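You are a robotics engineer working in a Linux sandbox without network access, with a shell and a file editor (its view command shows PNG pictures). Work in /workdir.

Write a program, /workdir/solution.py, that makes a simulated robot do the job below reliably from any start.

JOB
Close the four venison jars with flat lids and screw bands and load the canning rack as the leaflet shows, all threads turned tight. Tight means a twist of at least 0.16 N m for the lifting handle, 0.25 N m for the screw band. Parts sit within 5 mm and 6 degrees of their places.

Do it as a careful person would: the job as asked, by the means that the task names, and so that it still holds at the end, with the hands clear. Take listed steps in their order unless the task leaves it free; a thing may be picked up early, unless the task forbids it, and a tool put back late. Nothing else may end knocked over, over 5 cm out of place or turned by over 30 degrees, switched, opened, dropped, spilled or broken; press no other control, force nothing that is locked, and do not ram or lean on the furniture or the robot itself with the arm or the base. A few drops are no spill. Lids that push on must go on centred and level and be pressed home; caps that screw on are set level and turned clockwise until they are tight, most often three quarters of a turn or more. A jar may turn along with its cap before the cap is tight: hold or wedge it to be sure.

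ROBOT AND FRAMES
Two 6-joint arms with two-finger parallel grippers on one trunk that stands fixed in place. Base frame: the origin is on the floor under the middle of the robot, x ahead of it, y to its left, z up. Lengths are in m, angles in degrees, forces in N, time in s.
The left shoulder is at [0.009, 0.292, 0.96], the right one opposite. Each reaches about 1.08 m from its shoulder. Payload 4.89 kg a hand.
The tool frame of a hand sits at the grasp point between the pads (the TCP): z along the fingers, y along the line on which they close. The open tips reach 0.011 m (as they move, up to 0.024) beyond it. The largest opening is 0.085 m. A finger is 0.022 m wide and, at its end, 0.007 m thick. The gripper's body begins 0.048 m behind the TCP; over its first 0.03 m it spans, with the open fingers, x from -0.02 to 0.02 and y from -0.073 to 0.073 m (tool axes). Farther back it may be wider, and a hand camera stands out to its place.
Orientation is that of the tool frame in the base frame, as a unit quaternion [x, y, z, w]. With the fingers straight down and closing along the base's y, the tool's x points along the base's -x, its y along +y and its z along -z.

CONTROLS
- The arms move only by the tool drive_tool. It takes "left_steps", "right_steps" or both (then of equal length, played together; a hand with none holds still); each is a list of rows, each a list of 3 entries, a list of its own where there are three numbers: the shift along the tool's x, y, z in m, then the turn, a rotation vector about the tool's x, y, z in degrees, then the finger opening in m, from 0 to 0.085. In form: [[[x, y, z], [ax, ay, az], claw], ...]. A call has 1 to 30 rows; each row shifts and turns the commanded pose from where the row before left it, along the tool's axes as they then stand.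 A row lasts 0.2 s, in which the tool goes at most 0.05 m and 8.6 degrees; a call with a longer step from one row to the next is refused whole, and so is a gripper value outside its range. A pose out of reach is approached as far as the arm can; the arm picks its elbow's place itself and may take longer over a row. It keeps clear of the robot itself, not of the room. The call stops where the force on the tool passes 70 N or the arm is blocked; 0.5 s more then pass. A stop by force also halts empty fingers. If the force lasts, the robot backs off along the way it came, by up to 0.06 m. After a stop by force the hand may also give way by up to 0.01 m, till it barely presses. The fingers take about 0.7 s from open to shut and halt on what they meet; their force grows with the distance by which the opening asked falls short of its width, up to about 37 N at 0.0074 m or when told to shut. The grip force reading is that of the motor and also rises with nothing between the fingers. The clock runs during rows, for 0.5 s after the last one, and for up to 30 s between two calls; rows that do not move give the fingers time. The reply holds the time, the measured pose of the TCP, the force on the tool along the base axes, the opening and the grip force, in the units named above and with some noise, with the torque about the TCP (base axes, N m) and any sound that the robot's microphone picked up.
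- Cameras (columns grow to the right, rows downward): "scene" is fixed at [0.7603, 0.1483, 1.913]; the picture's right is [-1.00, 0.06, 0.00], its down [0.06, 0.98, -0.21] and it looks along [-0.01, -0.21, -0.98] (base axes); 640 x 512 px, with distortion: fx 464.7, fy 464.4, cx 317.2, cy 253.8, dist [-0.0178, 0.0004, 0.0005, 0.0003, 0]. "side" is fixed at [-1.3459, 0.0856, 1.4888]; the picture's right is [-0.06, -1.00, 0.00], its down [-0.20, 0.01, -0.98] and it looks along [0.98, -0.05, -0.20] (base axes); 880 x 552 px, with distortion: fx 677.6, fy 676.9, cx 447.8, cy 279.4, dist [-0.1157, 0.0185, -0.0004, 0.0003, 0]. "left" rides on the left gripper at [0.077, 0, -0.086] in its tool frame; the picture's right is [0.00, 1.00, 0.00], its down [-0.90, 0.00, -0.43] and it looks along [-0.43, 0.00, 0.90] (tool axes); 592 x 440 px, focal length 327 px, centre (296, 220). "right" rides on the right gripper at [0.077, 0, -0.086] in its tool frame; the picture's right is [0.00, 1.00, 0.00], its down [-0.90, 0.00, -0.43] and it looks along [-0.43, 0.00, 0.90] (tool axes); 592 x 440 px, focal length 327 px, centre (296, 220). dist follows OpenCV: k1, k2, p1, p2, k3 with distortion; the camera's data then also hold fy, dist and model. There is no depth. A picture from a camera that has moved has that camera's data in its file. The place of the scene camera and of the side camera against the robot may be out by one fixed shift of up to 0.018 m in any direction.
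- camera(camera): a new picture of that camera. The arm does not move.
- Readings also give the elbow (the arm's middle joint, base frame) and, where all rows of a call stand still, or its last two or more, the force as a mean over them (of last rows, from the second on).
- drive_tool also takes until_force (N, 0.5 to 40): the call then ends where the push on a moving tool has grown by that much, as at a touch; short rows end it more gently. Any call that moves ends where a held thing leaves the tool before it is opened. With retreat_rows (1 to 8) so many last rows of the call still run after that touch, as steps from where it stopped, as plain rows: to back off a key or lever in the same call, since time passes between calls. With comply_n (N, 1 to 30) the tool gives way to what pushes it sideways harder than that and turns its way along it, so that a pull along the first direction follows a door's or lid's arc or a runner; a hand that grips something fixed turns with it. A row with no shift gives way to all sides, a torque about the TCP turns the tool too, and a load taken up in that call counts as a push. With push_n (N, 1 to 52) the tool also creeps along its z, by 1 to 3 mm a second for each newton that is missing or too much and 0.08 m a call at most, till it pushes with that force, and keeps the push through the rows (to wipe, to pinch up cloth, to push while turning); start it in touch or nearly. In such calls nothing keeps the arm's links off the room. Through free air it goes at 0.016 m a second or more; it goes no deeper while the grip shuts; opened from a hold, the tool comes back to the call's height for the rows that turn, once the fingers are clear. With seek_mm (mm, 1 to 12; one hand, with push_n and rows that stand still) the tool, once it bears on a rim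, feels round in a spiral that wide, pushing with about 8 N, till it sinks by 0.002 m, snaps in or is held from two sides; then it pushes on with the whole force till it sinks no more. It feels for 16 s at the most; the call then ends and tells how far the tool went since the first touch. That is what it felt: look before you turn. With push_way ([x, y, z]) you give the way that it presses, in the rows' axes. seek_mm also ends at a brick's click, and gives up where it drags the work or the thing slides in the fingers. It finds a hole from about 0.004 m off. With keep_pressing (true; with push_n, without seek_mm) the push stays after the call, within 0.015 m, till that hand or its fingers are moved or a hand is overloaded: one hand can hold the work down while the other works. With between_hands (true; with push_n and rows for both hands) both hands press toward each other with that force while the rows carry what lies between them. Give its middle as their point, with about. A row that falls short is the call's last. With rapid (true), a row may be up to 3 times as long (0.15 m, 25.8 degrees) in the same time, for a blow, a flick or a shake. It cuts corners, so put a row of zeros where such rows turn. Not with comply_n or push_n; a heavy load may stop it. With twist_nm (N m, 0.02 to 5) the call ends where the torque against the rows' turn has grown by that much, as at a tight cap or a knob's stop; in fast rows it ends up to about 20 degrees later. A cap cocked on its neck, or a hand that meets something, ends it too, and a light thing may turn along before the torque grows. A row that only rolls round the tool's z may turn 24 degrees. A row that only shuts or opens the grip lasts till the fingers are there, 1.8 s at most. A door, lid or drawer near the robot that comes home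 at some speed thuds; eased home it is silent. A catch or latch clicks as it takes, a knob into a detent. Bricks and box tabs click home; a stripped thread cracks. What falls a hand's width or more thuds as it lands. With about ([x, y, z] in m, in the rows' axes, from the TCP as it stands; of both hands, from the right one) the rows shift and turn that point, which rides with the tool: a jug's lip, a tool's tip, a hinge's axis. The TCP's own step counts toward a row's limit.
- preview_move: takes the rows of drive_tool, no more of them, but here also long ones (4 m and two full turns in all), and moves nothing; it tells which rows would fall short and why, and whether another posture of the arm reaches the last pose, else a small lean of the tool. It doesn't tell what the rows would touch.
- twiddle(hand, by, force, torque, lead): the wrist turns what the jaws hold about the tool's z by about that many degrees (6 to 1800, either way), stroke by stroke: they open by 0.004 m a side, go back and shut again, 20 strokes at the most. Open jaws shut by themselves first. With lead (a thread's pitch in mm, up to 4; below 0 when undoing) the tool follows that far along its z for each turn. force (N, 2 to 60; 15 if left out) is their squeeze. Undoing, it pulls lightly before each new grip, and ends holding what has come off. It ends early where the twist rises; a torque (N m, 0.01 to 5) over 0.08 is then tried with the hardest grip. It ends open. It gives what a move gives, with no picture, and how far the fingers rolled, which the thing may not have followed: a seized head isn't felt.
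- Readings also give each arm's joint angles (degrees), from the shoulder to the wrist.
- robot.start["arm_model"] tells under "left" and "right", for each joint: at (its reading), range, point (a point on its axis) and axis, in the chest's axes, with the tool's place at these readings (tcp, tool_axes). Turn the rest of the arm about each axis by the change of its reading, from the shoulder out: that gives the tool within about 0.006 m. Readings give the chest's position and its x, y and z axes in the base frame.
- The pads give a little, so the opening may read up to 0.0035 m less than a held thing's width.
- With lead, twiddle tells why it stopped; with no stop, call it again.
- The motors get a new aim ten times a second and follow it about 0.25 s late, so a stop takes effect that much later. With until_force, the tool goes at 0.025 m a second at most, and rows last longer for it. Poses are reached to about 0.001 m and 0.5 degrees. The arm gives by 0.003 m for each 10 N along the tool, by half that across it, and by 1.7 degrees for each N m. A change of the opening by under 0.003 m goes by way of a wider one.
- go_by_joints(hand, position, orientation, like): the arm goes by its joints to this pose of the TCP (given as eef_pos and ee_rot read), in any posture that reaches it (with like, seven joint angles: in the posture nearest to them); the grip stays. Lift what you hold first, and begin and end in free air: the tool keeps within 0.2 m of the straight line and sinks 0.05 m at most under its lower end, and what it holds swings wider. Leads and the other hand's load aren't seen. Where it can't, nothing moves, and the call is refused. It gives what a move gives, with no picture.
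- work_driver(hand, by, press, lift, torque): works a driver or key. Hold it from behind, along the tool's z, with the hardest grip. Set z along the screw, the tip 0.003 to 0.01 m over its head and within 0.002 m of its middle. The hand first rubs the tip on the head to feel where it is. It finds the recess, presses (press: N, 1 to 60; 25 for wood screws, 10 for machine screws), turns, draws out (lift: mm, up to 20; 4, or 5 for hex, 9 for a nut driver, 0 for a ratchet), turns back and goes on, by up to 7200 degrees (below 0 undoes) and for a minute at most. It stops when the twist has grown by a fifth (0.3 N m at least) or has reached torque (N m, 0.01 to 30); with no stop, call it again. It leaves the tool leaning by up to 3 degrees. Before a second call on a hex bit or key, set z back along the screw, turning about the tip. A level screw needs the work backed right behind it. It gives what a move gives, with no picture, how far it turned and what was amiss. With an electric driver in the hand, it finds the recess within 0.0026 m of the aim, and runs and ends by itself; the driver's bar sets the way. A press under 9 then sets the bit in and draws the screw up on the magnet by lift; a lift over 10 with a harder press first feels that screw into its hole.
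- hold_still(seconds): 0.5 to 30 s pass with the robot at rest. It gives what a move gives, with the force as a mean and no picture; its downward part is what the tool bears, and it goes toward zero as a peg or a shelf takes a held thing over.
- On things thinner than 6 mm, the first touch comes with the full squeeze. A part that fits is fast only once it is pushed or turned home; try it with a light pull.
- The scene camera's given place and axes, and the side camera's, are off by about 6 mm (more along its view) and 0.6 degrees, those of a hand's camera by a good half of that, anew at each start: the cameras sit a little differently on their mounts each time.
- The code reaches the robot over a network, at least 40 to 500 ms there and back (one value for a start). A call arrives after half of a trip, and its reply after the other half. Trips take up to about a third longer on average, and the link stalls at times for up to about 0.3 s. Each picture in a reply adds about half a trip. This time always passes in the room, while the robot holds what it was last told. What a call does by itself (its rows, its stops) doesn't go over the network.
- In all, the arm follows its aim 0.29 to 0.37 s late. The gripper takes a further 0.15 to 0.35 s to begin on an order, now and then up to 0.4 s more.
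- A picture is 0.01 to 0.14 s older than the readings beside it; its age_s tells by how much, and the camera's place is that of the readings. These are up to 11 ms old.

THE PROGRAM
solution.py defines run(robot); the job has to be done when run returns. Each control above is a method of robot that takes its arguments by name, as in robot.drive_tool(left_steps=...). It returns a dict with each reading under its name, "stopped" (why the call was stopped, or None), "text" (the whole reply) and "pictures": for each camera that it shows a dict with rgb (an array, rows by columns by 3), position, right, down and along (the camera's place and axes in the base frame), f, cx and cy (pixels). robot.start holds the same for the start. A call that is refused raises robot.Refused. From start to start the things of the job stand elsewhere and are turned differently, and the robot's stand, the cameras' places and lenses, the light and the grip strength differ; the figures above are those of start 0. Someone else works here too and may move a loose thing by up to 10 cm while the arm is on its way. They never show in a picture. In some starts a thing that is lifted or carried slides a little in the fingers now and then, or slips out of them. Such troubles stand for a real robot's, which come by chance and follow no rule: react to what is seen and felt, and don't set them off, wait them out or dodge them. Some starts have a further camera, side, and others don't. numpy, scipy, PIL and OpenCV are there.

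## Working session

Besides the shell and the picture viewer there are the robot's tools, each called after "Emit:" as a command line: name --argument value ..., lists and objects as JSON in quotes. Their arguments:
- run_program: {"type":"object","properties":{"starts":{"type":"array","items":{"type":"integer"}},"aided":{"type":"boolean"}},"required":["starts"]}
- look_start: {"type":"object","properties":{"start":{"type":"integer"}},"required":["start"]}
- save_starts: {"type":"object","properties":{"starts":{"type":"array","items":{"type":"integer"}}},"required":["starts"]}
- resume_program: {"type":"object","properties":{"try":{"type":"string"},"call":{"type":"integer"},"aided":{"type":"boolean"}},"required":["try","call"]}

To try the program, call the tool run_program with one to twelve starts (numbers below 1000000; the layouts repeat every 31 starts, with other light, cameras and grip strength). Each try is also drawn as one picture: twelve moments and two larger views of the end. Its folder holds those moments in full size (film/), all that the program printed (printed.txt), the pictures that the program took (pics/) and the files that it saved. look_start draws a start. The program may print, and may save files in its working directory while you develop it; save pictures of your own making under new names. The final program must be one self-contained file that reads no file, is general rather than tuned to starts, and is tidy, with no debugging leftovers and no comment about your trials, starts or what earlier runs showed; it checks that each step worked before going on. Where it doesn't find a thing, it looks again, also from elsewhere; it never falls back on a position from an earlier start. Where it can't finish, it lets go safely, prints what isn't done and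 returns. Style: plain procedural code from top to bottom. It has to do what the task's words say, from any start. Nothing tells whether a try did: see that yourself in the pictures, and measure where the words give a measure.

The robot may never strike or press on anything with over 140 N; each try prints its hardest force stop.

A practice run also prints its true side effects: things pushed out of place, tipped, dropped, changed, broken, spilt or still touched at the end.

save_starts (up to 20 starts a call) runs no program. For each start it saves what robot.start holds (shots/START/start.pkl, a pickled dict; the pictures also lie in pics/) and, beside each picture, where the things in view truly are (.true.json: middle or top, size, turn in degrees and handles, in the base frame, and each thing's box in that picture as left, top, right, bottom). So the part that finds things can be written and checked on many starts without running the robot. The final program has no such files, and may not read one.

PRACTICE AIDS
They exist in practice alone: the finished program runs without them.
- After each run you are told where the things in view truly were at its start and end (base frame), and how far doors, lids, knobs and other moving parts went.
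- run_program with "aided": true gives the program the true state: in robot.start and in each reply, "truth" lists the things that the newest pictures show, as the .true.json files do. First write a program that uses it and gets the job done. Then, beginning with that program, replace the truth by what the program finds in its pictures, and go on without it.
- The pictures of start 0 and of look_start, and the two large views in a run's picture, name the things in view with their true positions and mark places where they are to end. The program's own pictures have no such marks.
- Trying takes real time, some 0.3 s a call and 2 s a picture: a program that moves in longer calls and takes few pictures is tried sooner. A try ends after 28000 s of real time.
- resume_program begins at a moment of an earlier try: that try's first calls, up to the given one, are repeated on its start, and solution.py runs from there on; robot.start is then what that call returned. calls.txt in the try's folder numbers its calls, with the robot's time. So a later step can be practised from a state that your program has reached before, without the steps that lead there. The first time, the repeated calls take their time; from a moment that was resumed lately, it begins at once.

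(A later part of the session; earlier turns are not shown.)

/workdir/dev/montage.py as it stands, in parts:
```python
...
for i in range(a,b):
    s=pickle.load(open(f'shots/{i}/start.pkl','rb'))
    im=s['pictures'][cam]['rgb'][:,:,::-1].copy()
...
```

View /workdir/dev/a.png

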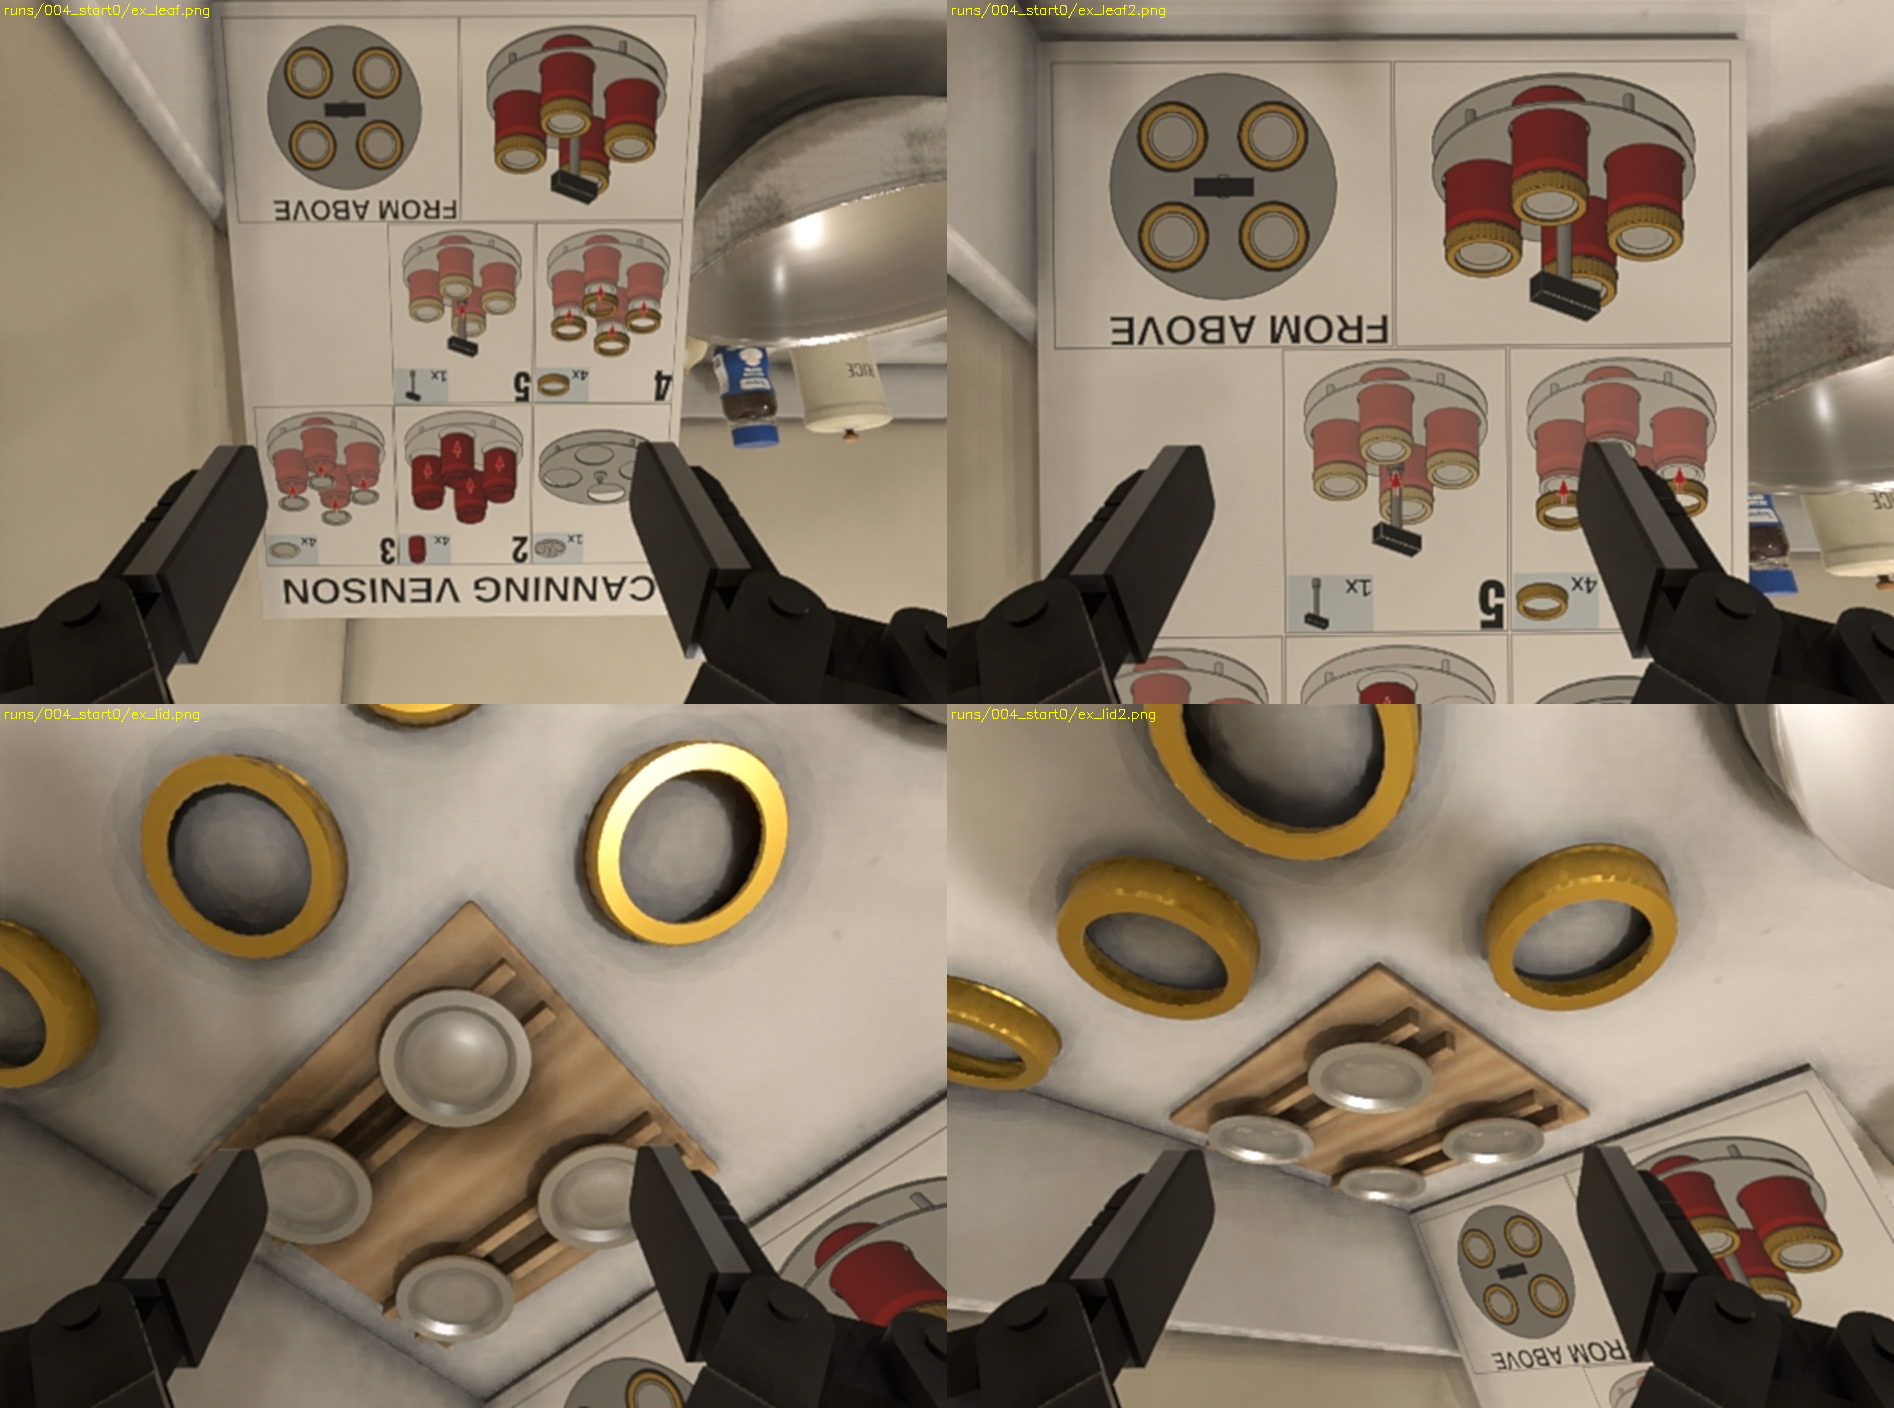

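View /workdir/dev/b.png

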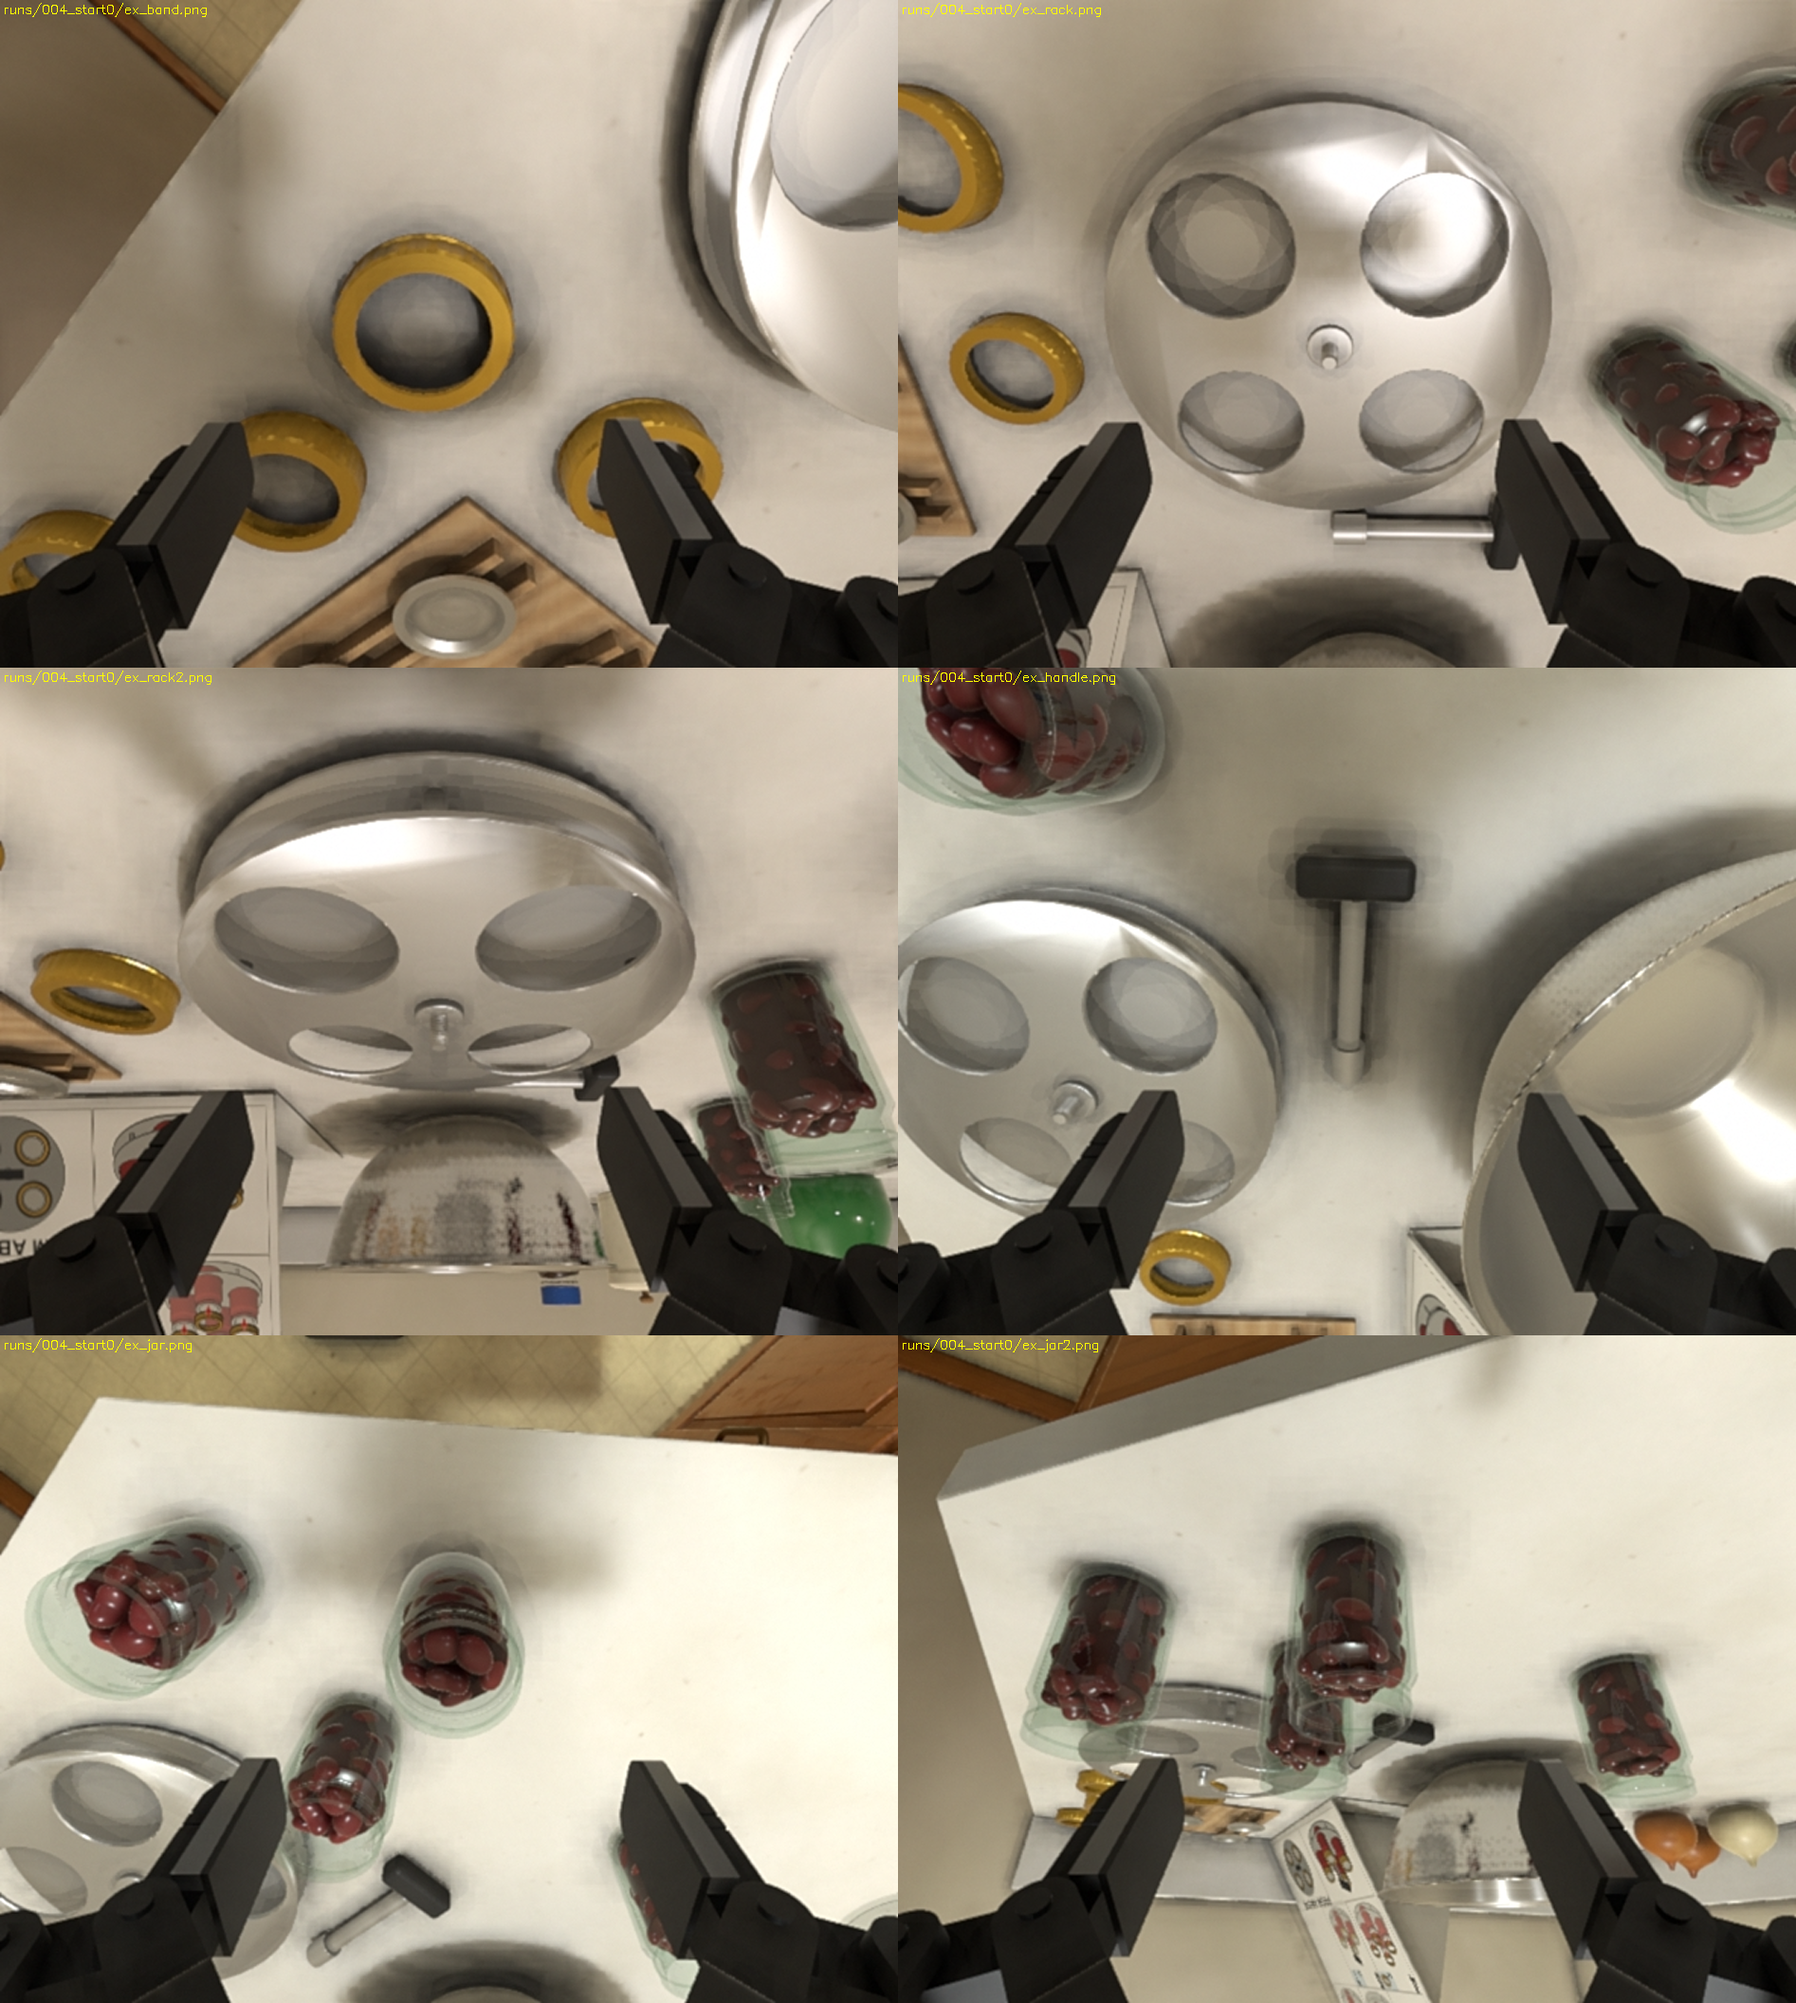

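```bash
cd /workdir; cat > dev/geo.py <<'E'
import numpy as np, cv2, pickle
def project(p,X):
    X=np.asarray(X,float); d=X-np.array(p['position'])
    z=d@np.array(p['along']); x=d@np.array(p['right'])/z; y=d@np.array(p['down'])/z
    if 'dist' in p and p['dist'] is not None:
        k1,k2,p1,p2,k3=p['dist']; r2=x*x+y*y; g=1+k1*r2+k2*r2*r2+k3*r2**3
        x,y=x*g+2*p1*x*y+p2*(r2+2*x*x), y*g+p1*(r2+2*y*y)+2*p2*x*y
    return np.stack([p['cx']+p['f']*x,p['cy']+p.get('fy',p['f'])*y],-1)
def rect(p,c,z,half,res):
    n=int(2*half/res)
    u=(np.arange(n)-(n-1)/2)*res
    X=np.stack([c[0]-u[:,None]+0*u[None],c[1]-u[None]+0*u[:,None],np.full((n,n),z)],-1)
    uv=project(p,X).astype(np.float32)
    return cv2.remap(p['rgb'],uv[...,0],uv[...,1],cv2.INTER_CUBIC)
def L(f): return pickle.load(open(f,'rb'))
E
cat > dev/t1.py <<'E'
import sys; sys.path.insert(0,'dev')
from geo import *
D='runs/004_start0/ex_'
ims=[]
for z in (0.936,0.940,0.944):
    a=[rect(L(D+n+'.pkl')['pic'],(0.657,-0.008),z,0.12,0.0004) for n in('rack','rack2','handle')]
    g=np.dstack([cv2.cvtColor(x,cv2.COLOR_RGB2GRAY) for x in a]).astype(np.float32)
    e=np.hypot(cv2.Sobel(g,-1,1,0),cv2.Sobel(g,-1,0,1))
    ims.append(np.clip(e*5,0,255).astype(np.uint8))
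cv2.imwrite('dev/a.png',np.vstack([np.hstack(ims),np.hstack(a)[:,:,::-1]]))
E
python3 dev/t1.py
```

```text
(no output)
```

View /workdir/dev/a.png

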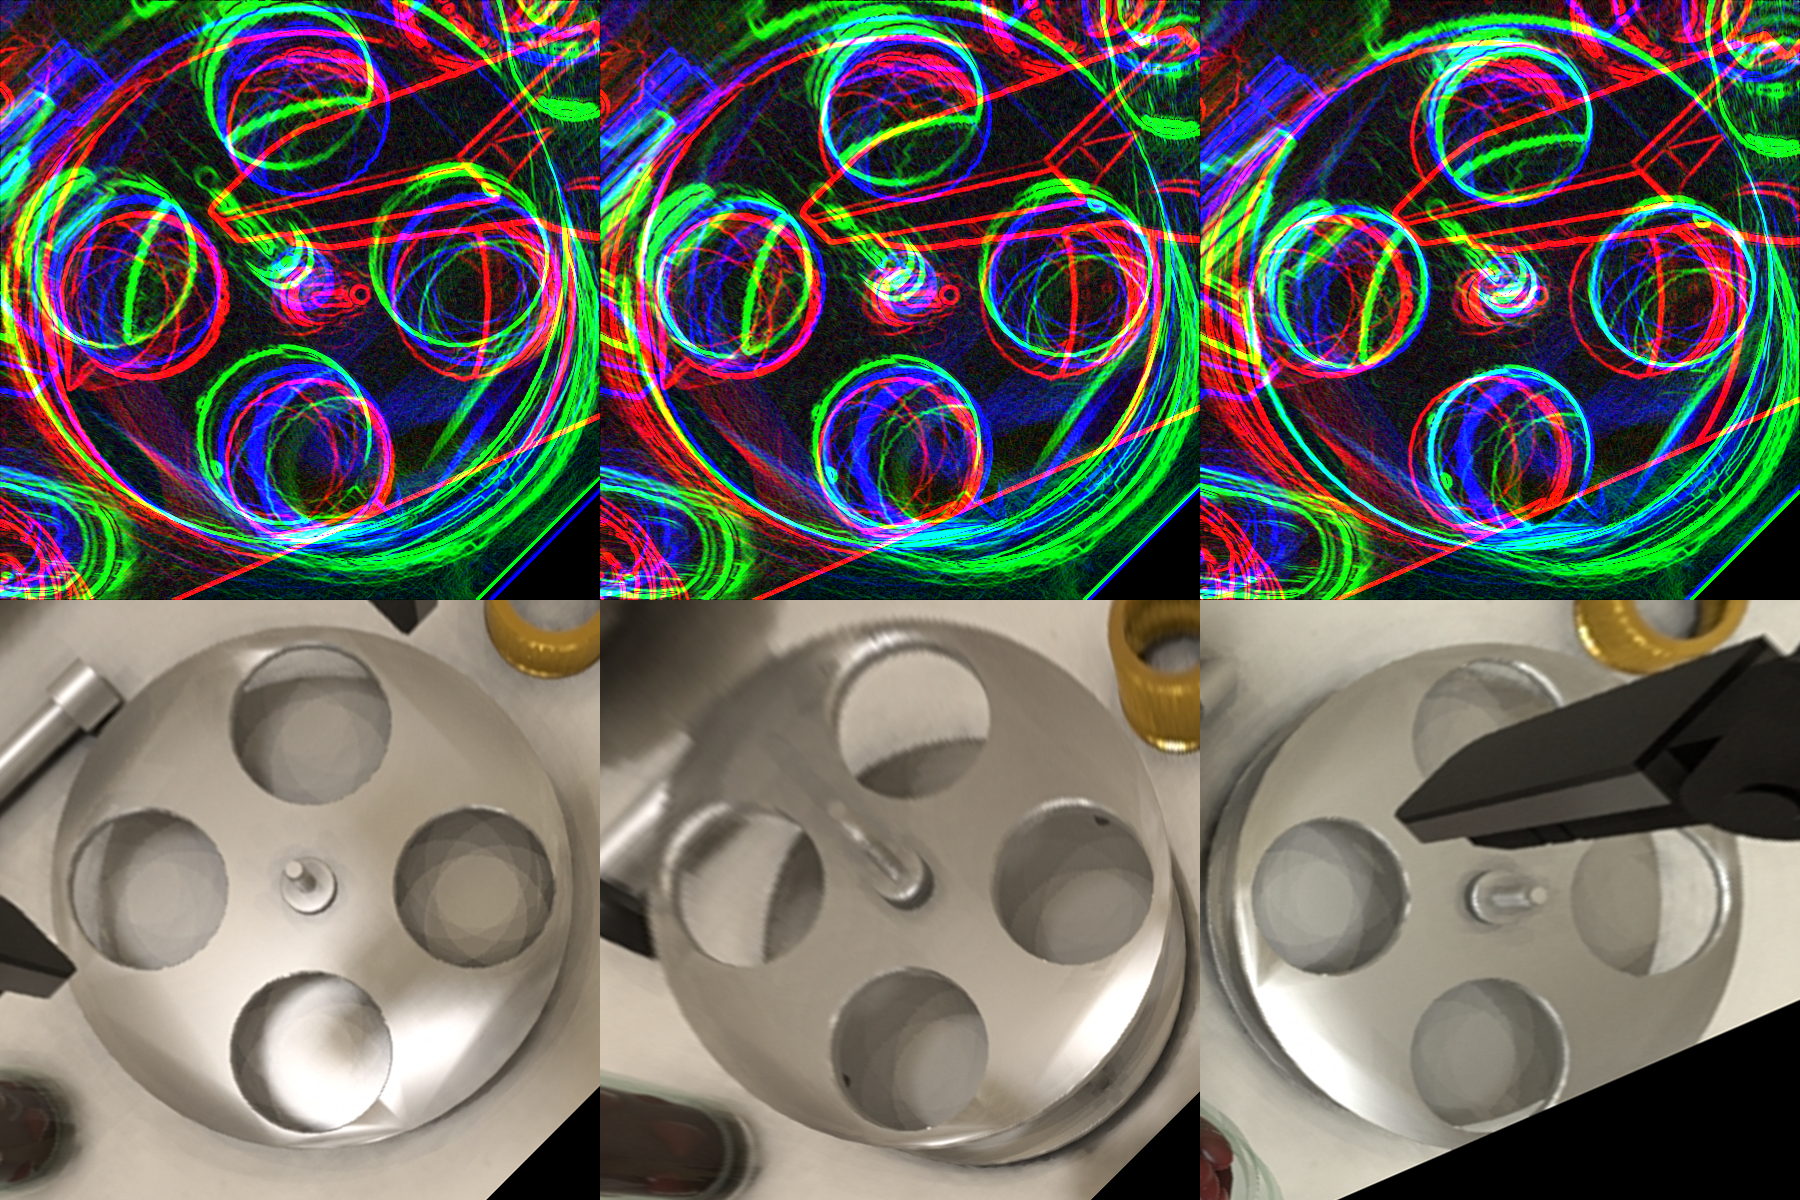

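View /workdir/runs/004_start0/film.png

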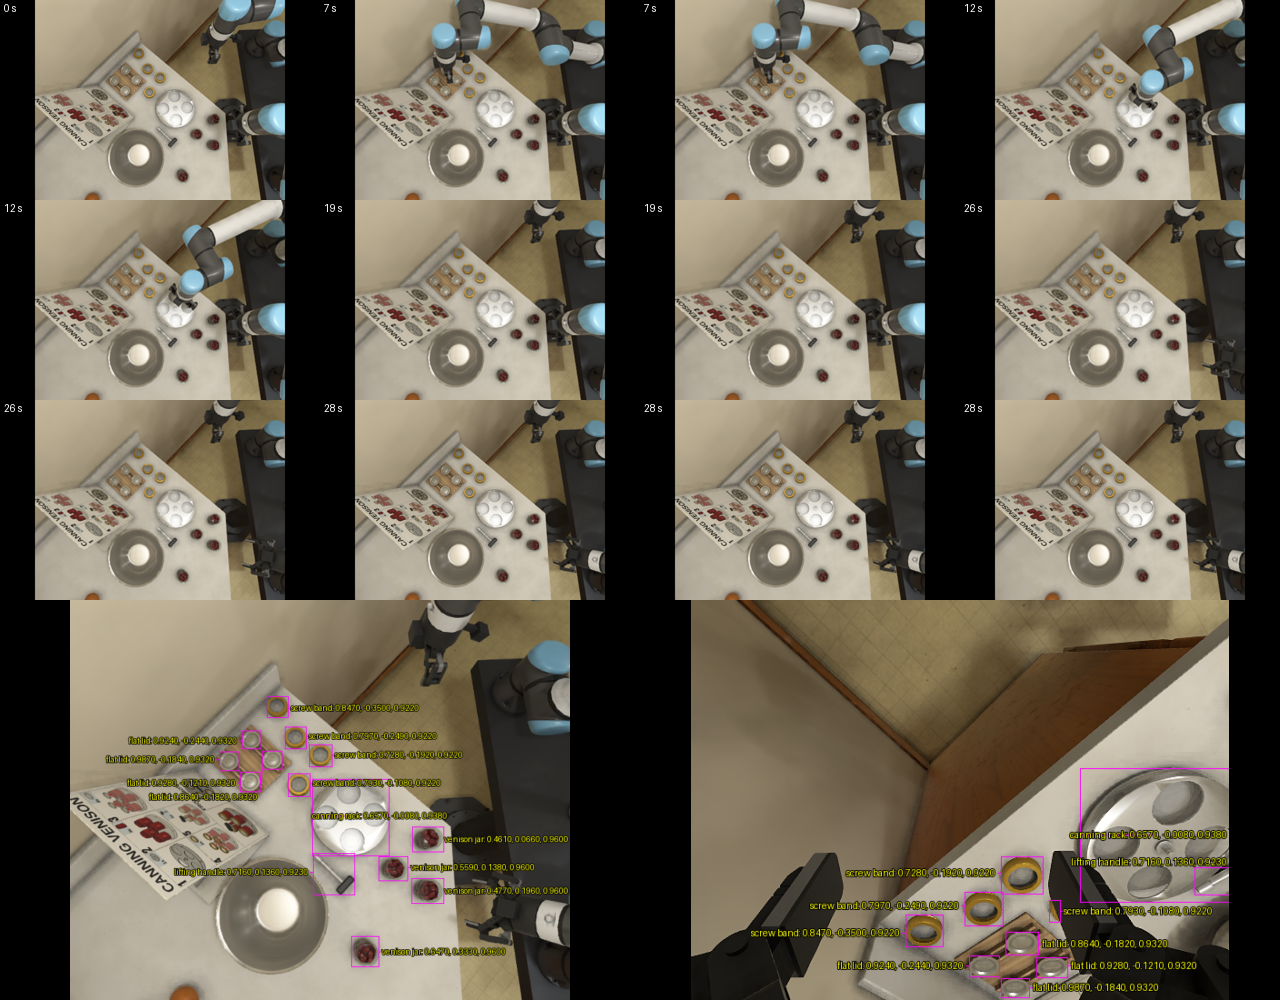

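```bash
cd /workdir; cat > dev/t2.py <<'E'
import sys,json; sys.path.insert(0,'dev')
from geo import *
ims=[]
for i in (0,3,13,20,23,28):
    s=L(f'shots/{i}/start.pkl'); p=s['pictures']['scene']
    im=rect(p,(0.8,0.05),0.914,0.55,0.0018)[:,:,::-1].copy()
    n=im.shape[0]
    for v in np.arange(-0.4,0.61,0.1):
        c=int(n/2-(v-0.05)/0.0018); cv2.line(im,(c,0),(c,n),(255,0,0),1); cv2.putText(im,'%.1f'%v,(c,12),0,0.4,(0,0,255))
    for v in np.arange(0.3,1.31,0.1):
        c=int(n/2-(v-0.8)/0.0018); cv2.line(im,(0,c),(n,c),(255,0,0),1); cv2.putText(im,'%.1f'%v,(0,c),0,0.4,(0,0,255))
    ims.append(im)
cv2.imwrite('dev/a.png',np.vstack([np.hstack(ims[:3]),np.hstack(ims[3:])]))
for i in range(40):
    T={}
    for c in ['scene','left','right','side']:
      for t in json.load(open(f'shots/{i}/pics/000_{c}.true.json'))['things']:
        T[t['name']]=t
    if 'steel mixing bowl' in T: 
        h=T['lifting handle']; b=T['steel mixing bowl']; r=T['canning rack']
        a=np.radians(h['yaw']); u=np.array([np.cos(a),np.sin(a)]); v=np.array([u[1],-u[0]])
        d=np.array(b['centre'][:2])-h['centre'][:2]; e=np.array(r['centre'][:2])-h['centre'][:2]
        print(i,b['centre'],'bowl rel handle',round(d@u,3),round(d@v,3),'rack',round(e@u,3),round(e@v,3))
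E
python3 dev/t2.py
```

```text
2 [0.792, 0.227, 0.976] bowl rel handle 0.17 0.034 rack -0.148 0.07
7 [0.863, 0.297, 0.976] bowl rel handle 0.17 0.034 rack -0.162 0.066
9 [0.827, 0.332, 0.976] bowl rel handle 0.168 0.034 rack -0.141 0.065
10 [0.863, 0.368, 0.976] bowl rel handle 0.188 0.018 rack -0.158 0.046
11 [0.863, 0.297, 0.976] bowl rel handle 0.17 0.034 rack -0.158 0.064
13 [0.863, 0.297, 0.976] bowl rel handle 0.17 0.034 rack -0.151 0.059
14 [0.827, 0.403, 0.976] bowl rel handle 0.169 0.033 rack -0.159 0.065
21 [0.827, 0.332, 0.976] bowl rel handle 0.168 0.034 rack -0.141 0.065
22 [0.792, 0.368, 0.976] bowl rel handle 0.178 0.039 rack -0.152 0.063
23 [0.757, 0.262, 0.976] bowl rel handle 0.167 0.068 rack -0.174 0.03
25 [0.827, 0.332, 0.976] bowl rel handle 0.168 0.034 rack -0.141 0.065
27 [0.827, 0.333, 0.976] bowl rel handle 0.169 0.033 rack -0.141 0.064
28 [0.792, 0.368, 0.976] bowl rel handle 0.17 0.034 rack -0.153 0.06
29 [0.863, 0.227, 0.976] bowl rel handle 0.17 0.034 rack -0.141 0.065
30 [0.863, 0.297, 0.976] bowl rel handle 0.166 0.048 rack -0.145 0.063
31 [0.863, 0.226, 0.976] bowl rel handle 0.169 0.034 rack -0.141 0.065
36 [0.792, 0.226, 0.976] bowl rel handle 0.179 0.01 rack -0.152 0.038
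```

View /workdir/dev/a.png

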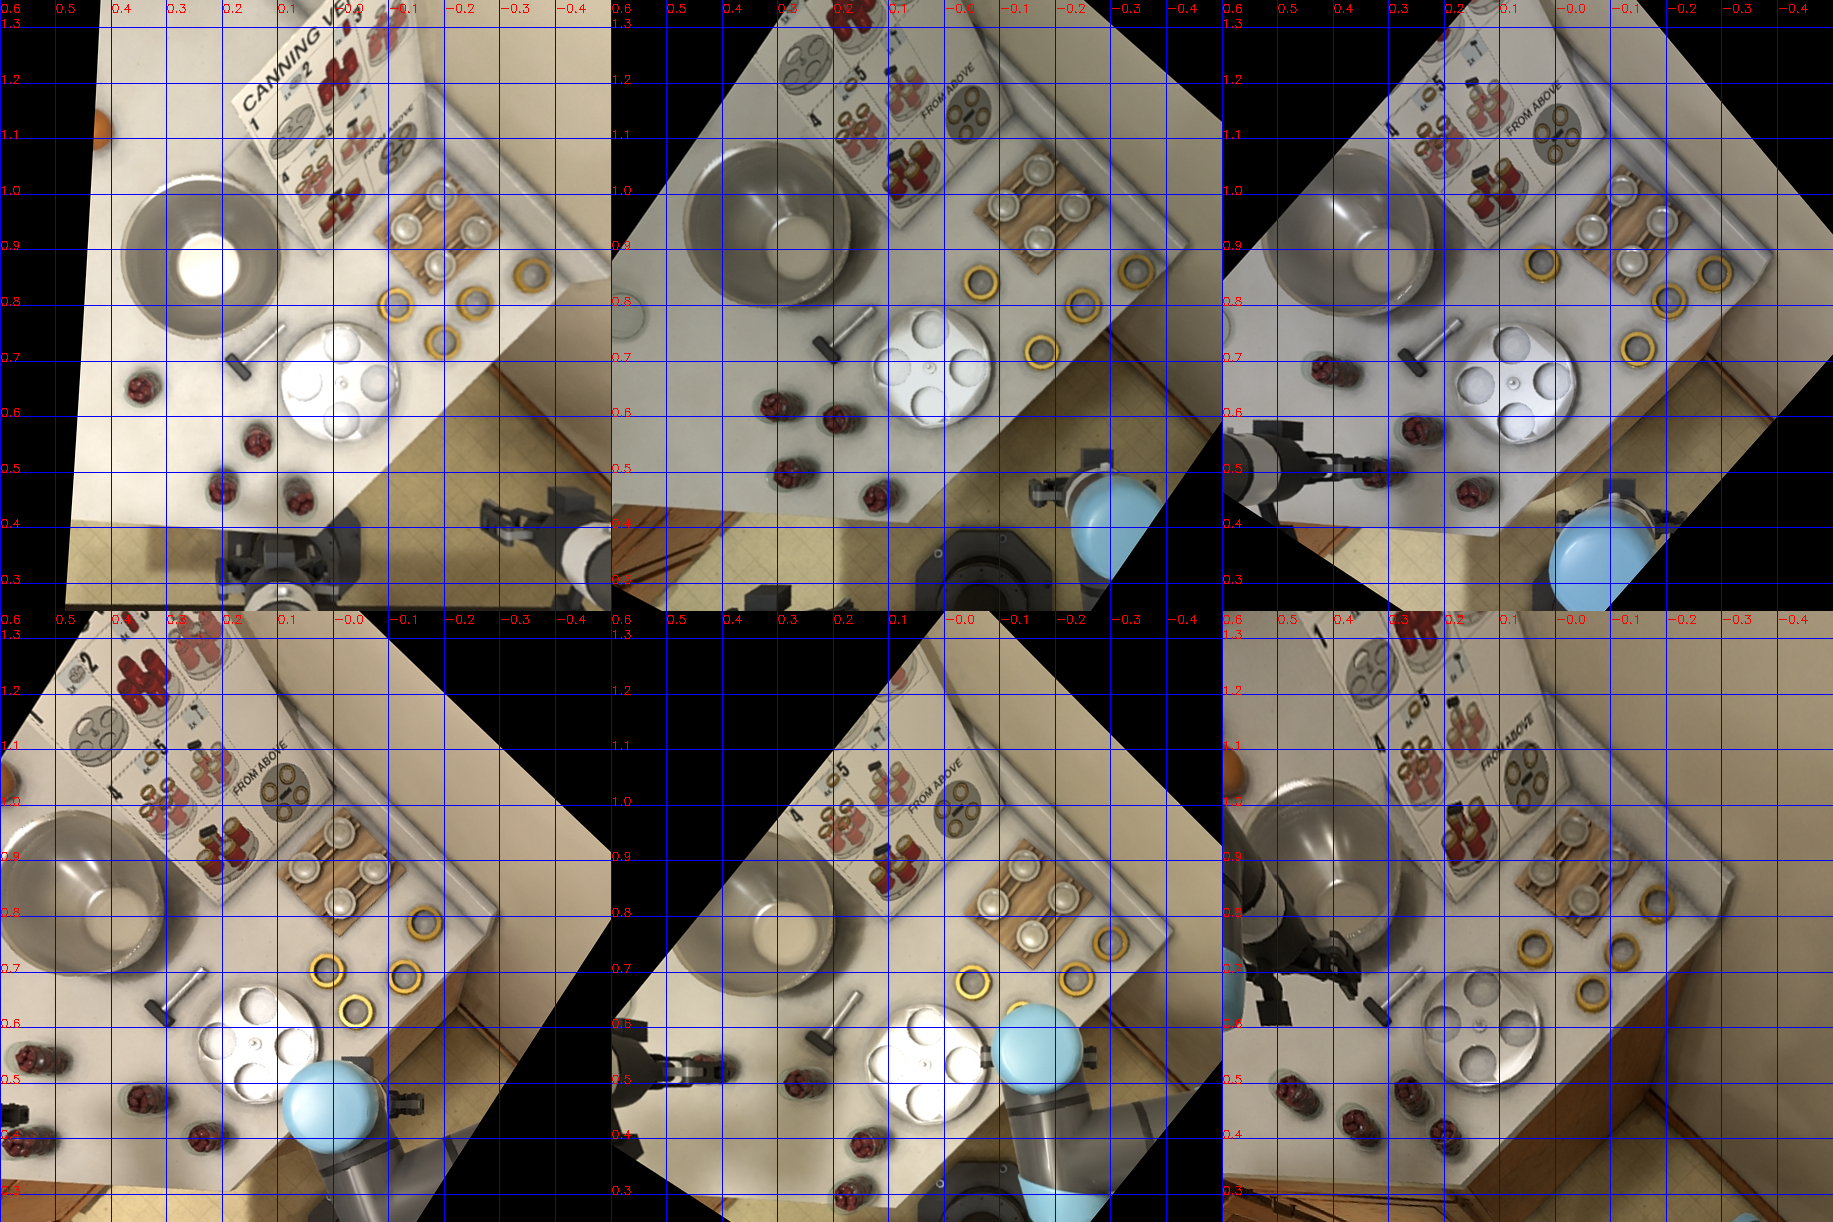

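```bash
cd /workdir; cat > dev/lib1.py <<'E'
import numpy as np, cv2, pickle
from scipy.spatial.transform import Rotation as Rot
np.set_printoptions(precision=4,suppress=True,linewidth=200)
S = {'cmd':{}, 'w':{}}
def unit(v):
    v=np.asarray(v,float); return v/np.linalg.norm(v)
def Rz(a): return Rot.from_euler('z',a,degrees=True).as_matrix()
def Ry(a): return Rot.from_euler('y',a,degrees=True).as_matrix()
def Rx(a): return Rot.from_euler('x',a,degrees=True).as_matrix()
def down(yaw,tilt=0):
    return Rz(yaw)@Ry(-tilt)@np.diag([-1.,1,-1])
def pose(h):
    r=S['r']; return np.array(r[h+'_eef_pos']), Rot.from_quat(r[h+'_ee_rot']).as_matrix()
def init(robot):
    S['robot']=robot; S['r']=robot.start
    for h in('left','right'): S['cmd'][h]=pose(h); S['w'][h]=0.085
def rep(h,tag=''):
    r=S['r']; p,R=pose(h); c,C=S['cmd'][h]
    extra={k:v for k,v in r.items() if not any(k.startswith(x) for x in('left_','right_','chest','text','truth','pictures','stopped','arm_model')) and k!='t' and 'joints allow' not in k}
    print(f"[{r['t']}] {tag} {h} p={p} err={(p-c)*1000} rot={np.degrees(Rot.from_matrix(R@C.T).as_rotvec()).round(2)} F={r[h+'_wrist_force']} M={r[h+'_moment']} w={r[h+'_grip_width']} g={r[h+'_gripper_force']} q={r[h+'_joint angles']} stop={r['stopped']} {extra}")
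def rows_to(p0,R0,p1,R1,w,step=0.045,turn=8.0,nmin=1):
    rv=Rot.from_matrix(R0.T@R1).as_rotvec()
    n=int(max(nmin,np.ceil(np.linalg.norm(p1-p0)/step),np.ceil(np.degrees(np.linalg.norm(rv))/turn)))
    out=[];R=R0
    for i in range(n):
        out.append([(R.T@(p1-p0)/n).tolist(),np.degrees(rv/n).tolist(),float(w)])
        R=R@Rot.from_rotvec(rv/n).as_matrix()
    return out
def drive(h,rows,**k):
    r=S['robot'].drive_tool(**{h+'_steps':rows},**k); S['r']=r
    p,R=S['cmd'][h]
    for d,a,w in rows:
        p=p+R@np.array(d); R=R@Rot.from_rotvec(np.radians(a)).as_matrix()
    S['cmd'][h]=(p,R); S['w'][h]=w
    return r
def sync(h): S['cmd'][h]=pose(h)
def move(h,p,R=None,w=None,step=0.045,turn=8.0,rest=0,**k):
    p0,R0=S['cmd'][h]
    if R is None: R=R0
    if w is None: w=S['w'][h]
    rows=rows_to(p0,R0,np.array(p,float),R,w,step,turn)+[[[0,0,0],[0,0,0],w]]*rest
    for i in range(0,len(rows),30):
        r=drive(h,rows[i:i+30],**k)
        if r['stopped']: break
    return r
def grip(h,w,n=1):
    return drive(h,[[[0,0,0],[0,0,0],w]]*n)
def still(s=0.5):
    S['r']=S['robot'].hold_still(seconds=s); return S['r']
CAMP=np.array([0.077,0,-0.086])
def look_pose(target,dist,az,el):
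    R=down(az,64.6-el)
    a=R@np.array([-0.4292,0,0.9032])
    return np.array(target)-dist*a-R@CAMP,R
def snap(cam,name):
    r=S['robot'].camera(camera=cam)
    p=r['pictures'][cam]
    pickle.dump({'pic':p,'truth':r.get('truth'),'r':{k:v for k,v in S['r'].items() if k!='pictures'}},open(f'ex_{name}.pkl','wb'))
    cv2.imwrite(f'ex_{name}.png',p['rgb'][:,:,::-1])
    return r
def things(r,name): return [t for t in r['truth'] if t['name']==name]
E
cat dev/lib1.py > solution.py; cat >> solution.py <<'E'
def run(robot):
    init(robot)
    h='left'
    p,R=look_pose([0.657,-0.008,0.94],0.24,-45,64.6)
    move(h,p,R); rep(h,'a'); still(); rep(h,'still'); still(); rep(h,'still')
    move(h,[0.5,0.3,1.15],down(30,20)); rep(h,'b'); still(); rep(h,'still')
    move(h,[0.55,0.27,1.1],down(-40,0),rest=2); rep(h,'c'); still(); rep(h,'still')
    move(h,[0.52,0.33,1.1],down(0,0),rest=2); rep(h,'c'); still(); rep(h,'still')
    for w in (0.085,0.062,0.054,0.018):
        move(h,[0.52,0.33,0.95],down(0,0),w=w,rest=2); rep(h,'c')
        r=move(h,[0.52,0.33,0.915],step=0.002,until_force=3); rep(h,'touch %.3f'%w)
        if w==0.085: print(r['text'])
        still(); rep(h,'still')
        drive(h,[[[0,0,-0.02],[0,0,0],w]]); still(); rep(h,'up 20'); sync(h)
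    print(robot.preview_move(left_steps=[[[-0.5,-0.3,-0.1],[0,0,0],0.085]]))
    # jar into the rack
    j=np.array([0.559,0.138,1.0])
    move(h,[0.52,0.33,1.08],down(0),w=0.085)
    move(h,j+[0,0,0.07],down(0)); snap(h,'jarpre')
    move(h,j+[0,0,-0.018],rest=1); snap(h,'jarin'); rep(h,'in')
    grip(h,0.0); rep(h,'grip'); still(); rep(h,'still')
    move(h,j+[0,0,0.11],rest=3); rep(h,'lift'); r=snap(h,'jarheld'); print(things(r,'venison jar'))
    t=np.array([0.657+0.065,-0.008,1.0])
    move(h,t+[0,0,0.11],down(0)); move(h,t+[0,0,0.02],rest=2); rep(h,'over'); snap(h,'jarover')
    move(h,t+[0,0,-0.03],step=0.004,until_force=6); rep(h,'down'); still(); rep(h,'still'); 
    grip(h,0.085); rep(h,'open'); sync(h)
    move(h,t+[0,0,0.07],rest=2); r=snap(h,'jarset'); print(things(r,'venison jar'),things(r,'canning rack'))
E
```

```text
(no output)
```

Emit:
run_program --starts '[0]' --aided true

```text
start 0: the program ran to its end; ended at 68 s after 47 calls; force stops 0; side effects: none; picture: runs/005_start0/film.png
truly, at the start (base frame, m): canning rack middle [0.657, -0.008, 0.938], turned -45.0 degrees; venison jar middle [0.461, 0.066, 0.96], turned -23.0 degrees; flat lid middle [0.928, -0.121, 0.932], turned -46.0 degrees; venison jar middle [0.559, 0.138, 0.96], turned 38.0 degrees; flat lid middle [0.987, -0.184, 0.932], turned -46.0 degrees; venison jar middle [0.477, 0.196, 0.96], turned 92.0 degrees; flat lid middle [0.864, -0.182, 0.932], turned -46.0 degrees; venison jar middle [0.647, 0.333, 0.96], turned 147.0 degrees; flat lid middle [0.924, -0.244, 0.932], turned -46.0 degrees; lifting handle middle [0.716, 0.136, 0.923], turned 43.0 degrees; screw band middle [0.728, -0.192, 0.922], turned -57.0 degrees; screw band middle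 [0.797, -0.249, 0.922], turned 132.0 degrees; screw band middle [0.847, -0.35, 0.922], turned -29.0 degrees; screw band middle [0.793, -0.108, 0.922], turned -28.0 degrees
truly, at the end (base frame, m): canning rack middle [0.657, -0.008, 0.938], turned -45.0 degrees; venison jar middle [0.461, 0.066, 0.96], turned -23.0 degrees; flat lid middle [0.928, -0.121, 0.932], turned -46.0 degrees; venison jar middle [0.722, -0.009, 0.966], turned 38.0 degrees; flat lid middle [0.987, -0.184, 0.932], turned -46.0 degrees; venison jar middle [0.477, 0.196, 0.96], turned 92.0 degrees; flat lid middle [0.864, -0.182, 0.932], turned -46.0 degrees; venison jar middle [0.647, 0.333, 0.96], turned 147.0 degrees; flat lid middle [0.924, -0.244, 0.932], turned -46.0 degrees; lifting handle middle [0.716, 0.136, 0.923], turned 43.0 degrees; screw band middle [0.728, -0.192, 0.922], turned -57.0 degrees; screw band middle [0.797, -0.249, 0.922], turned 132.0 degrees; screw band middle [0.847, -0.35, 0.922], turned -29.0 degrees; screw band middle [0.793, -0.108, 0.922], turned -28.0 degrees; steel mixing bowl middle [0.863, 0.226, 0.976], turned -45.0 degrees; ribbed draining board middle [0.926, -0.183, 0.922], turned -46.0 degrees
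0, 99.7, 112.7, 90.3, 16.0] stop=None {}
[57.2] lift left p=[0.5574 0.1389 1.1102] err=[-1.6  0.9  0.2] rot=[ 0.34 -0.23 -0.23] F=[0.2, -0.4, -2.1] M=[0.01, -0.02, 0.0] w=0.0596 g=37.0 q=[16.1, 8.7, 0.0, 85.4, 94.2, 90.3, 15.8] stop=None {}
[{'name': 'venison jar', 'centre': [0.461, 0.066, 0.96], 'size': [0.06, 0.06, 0.092], 'yaw': -23.0, 'tilt': 0, 'foot_top_z': [0.914, 1.006]}, {'name': 'venison jar', 'centre': [0.558, 0.139, 1.088], 'size': [0.06, 0.06, 0.092], 'yaw': 38.0, 'tilt': 0, 'foot_top_z': [1.042, 1.134]}, {'name': 'venison jar', 'centre': [0.477, 0.196, 0.96], 'size': [0.06, 0.06, 0.092], 'yaw': 92.0, 'tilt': 0, 'foot_top_z': [0.914, 1.006]}, {'name': 'venison jar', 'centre': [0.647, 0.333, 0.96], 'size': [0.06, 0.06, 0.092], 'yaw': 147.0, 'tilt': 0, 'foot_top_z': [0.914, 1.006]}]
[60.9] over left p=[ 0.7206 -0.0072  1.023 ] err=[-1.4  0.8  3. ] rot=[ 0.34 -0.23 -0.23] F=[-0.9, -0.1, -2.9] M=[-0.02, 0.01, 0.02] w=0.0596 g=36.7 q=[23.2, 41.8, 0.0, 49.9, 91.8, 90.3, 23.0] stop=None {}
[63.9] down left p=[ 0.7206 -0.0093  0.9879] err=[-1.4 -1.3 17.9] rot=[ 0.34 -0.23 -0.23] F=[-1.1, 0.2, -2.0] M=[-0.01, -0.03, -0.04] w=0.0596 g=36.6 q=[23.3, 42.4, 0.0, 54.0, 96.5, 90.3, 23.1] stop=stopped in row 12 (left hand): the force on the tool changed by as much as was asked; the commanded pose now lies on the row's line, as far along as the tool got {}
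[65.0] still left p=[ 0.7206 -0.0093  0.9879] err=[-1.4 -1.3 17.9] rot=[ 0.34 -0.23 -0.23] F=[-0.3, -0.6, -3.5] M=[-0.04, -0.02, 0.03] w=0.0596 g=36.4 q=[23.3, 42.4, 0.0, 53.9, 96.5, 90.3, 23.1] stop=None {}
[66.6] open left p=[ 0.7206 -0.0093  0.988 ] err=[-1.4 -1.3 18. ] rot=[ 0.34 -0.23 -0.23] F=[-0.2, 0.1, -0.1] M=[-0.05, -0.06, -0.01] w=0.0848 g=0.0 q=[23.3, 42.5, 0.0, 53.9, 96.4, 90.3, 23.1] stop=None {}
[{'name': 'venison jar', 'centre': [0.461, 0.066, 0.96], 'size': [0.06, 0.06, 0.092], 'yaw': -23.0, 'tilt': 0, 'foot_top_z': [0.914, 1.006]}, {'name': 'venison jar', 'centre': [0.722, -0.009, 0.966], 'size': [0.06, 0.06, 0.092], 'yaw': 38.0, 'tilt': 0, 'foot_top_z': [0.92, 1.012]}, {'name': 'venison jar', 'centre': [0.477, 0.196, 0.96], 'size': [0.06, 0.06, 0.092], 'yaw': 92.0, 'tilt': 0, 'foot_top_z': [0.914, 1.006]}, {'name': 'venison jar', 'centre': [0.647, 0.333, 0.96], 'size': [0.06, 0.06, 0.092], 'yaw': 147.0, 'tilt': 0, 'foot_top_z': [0.914, 1.006]}] [{'name': 'canning rack', 'centre': [0.657, -0.008, 0.938], 'size': [0.208, 0.208, 0.049], 'yaw': -45.0, 'tilt': 0, 'foot_top_z': [0.914, 0.963]}]
```

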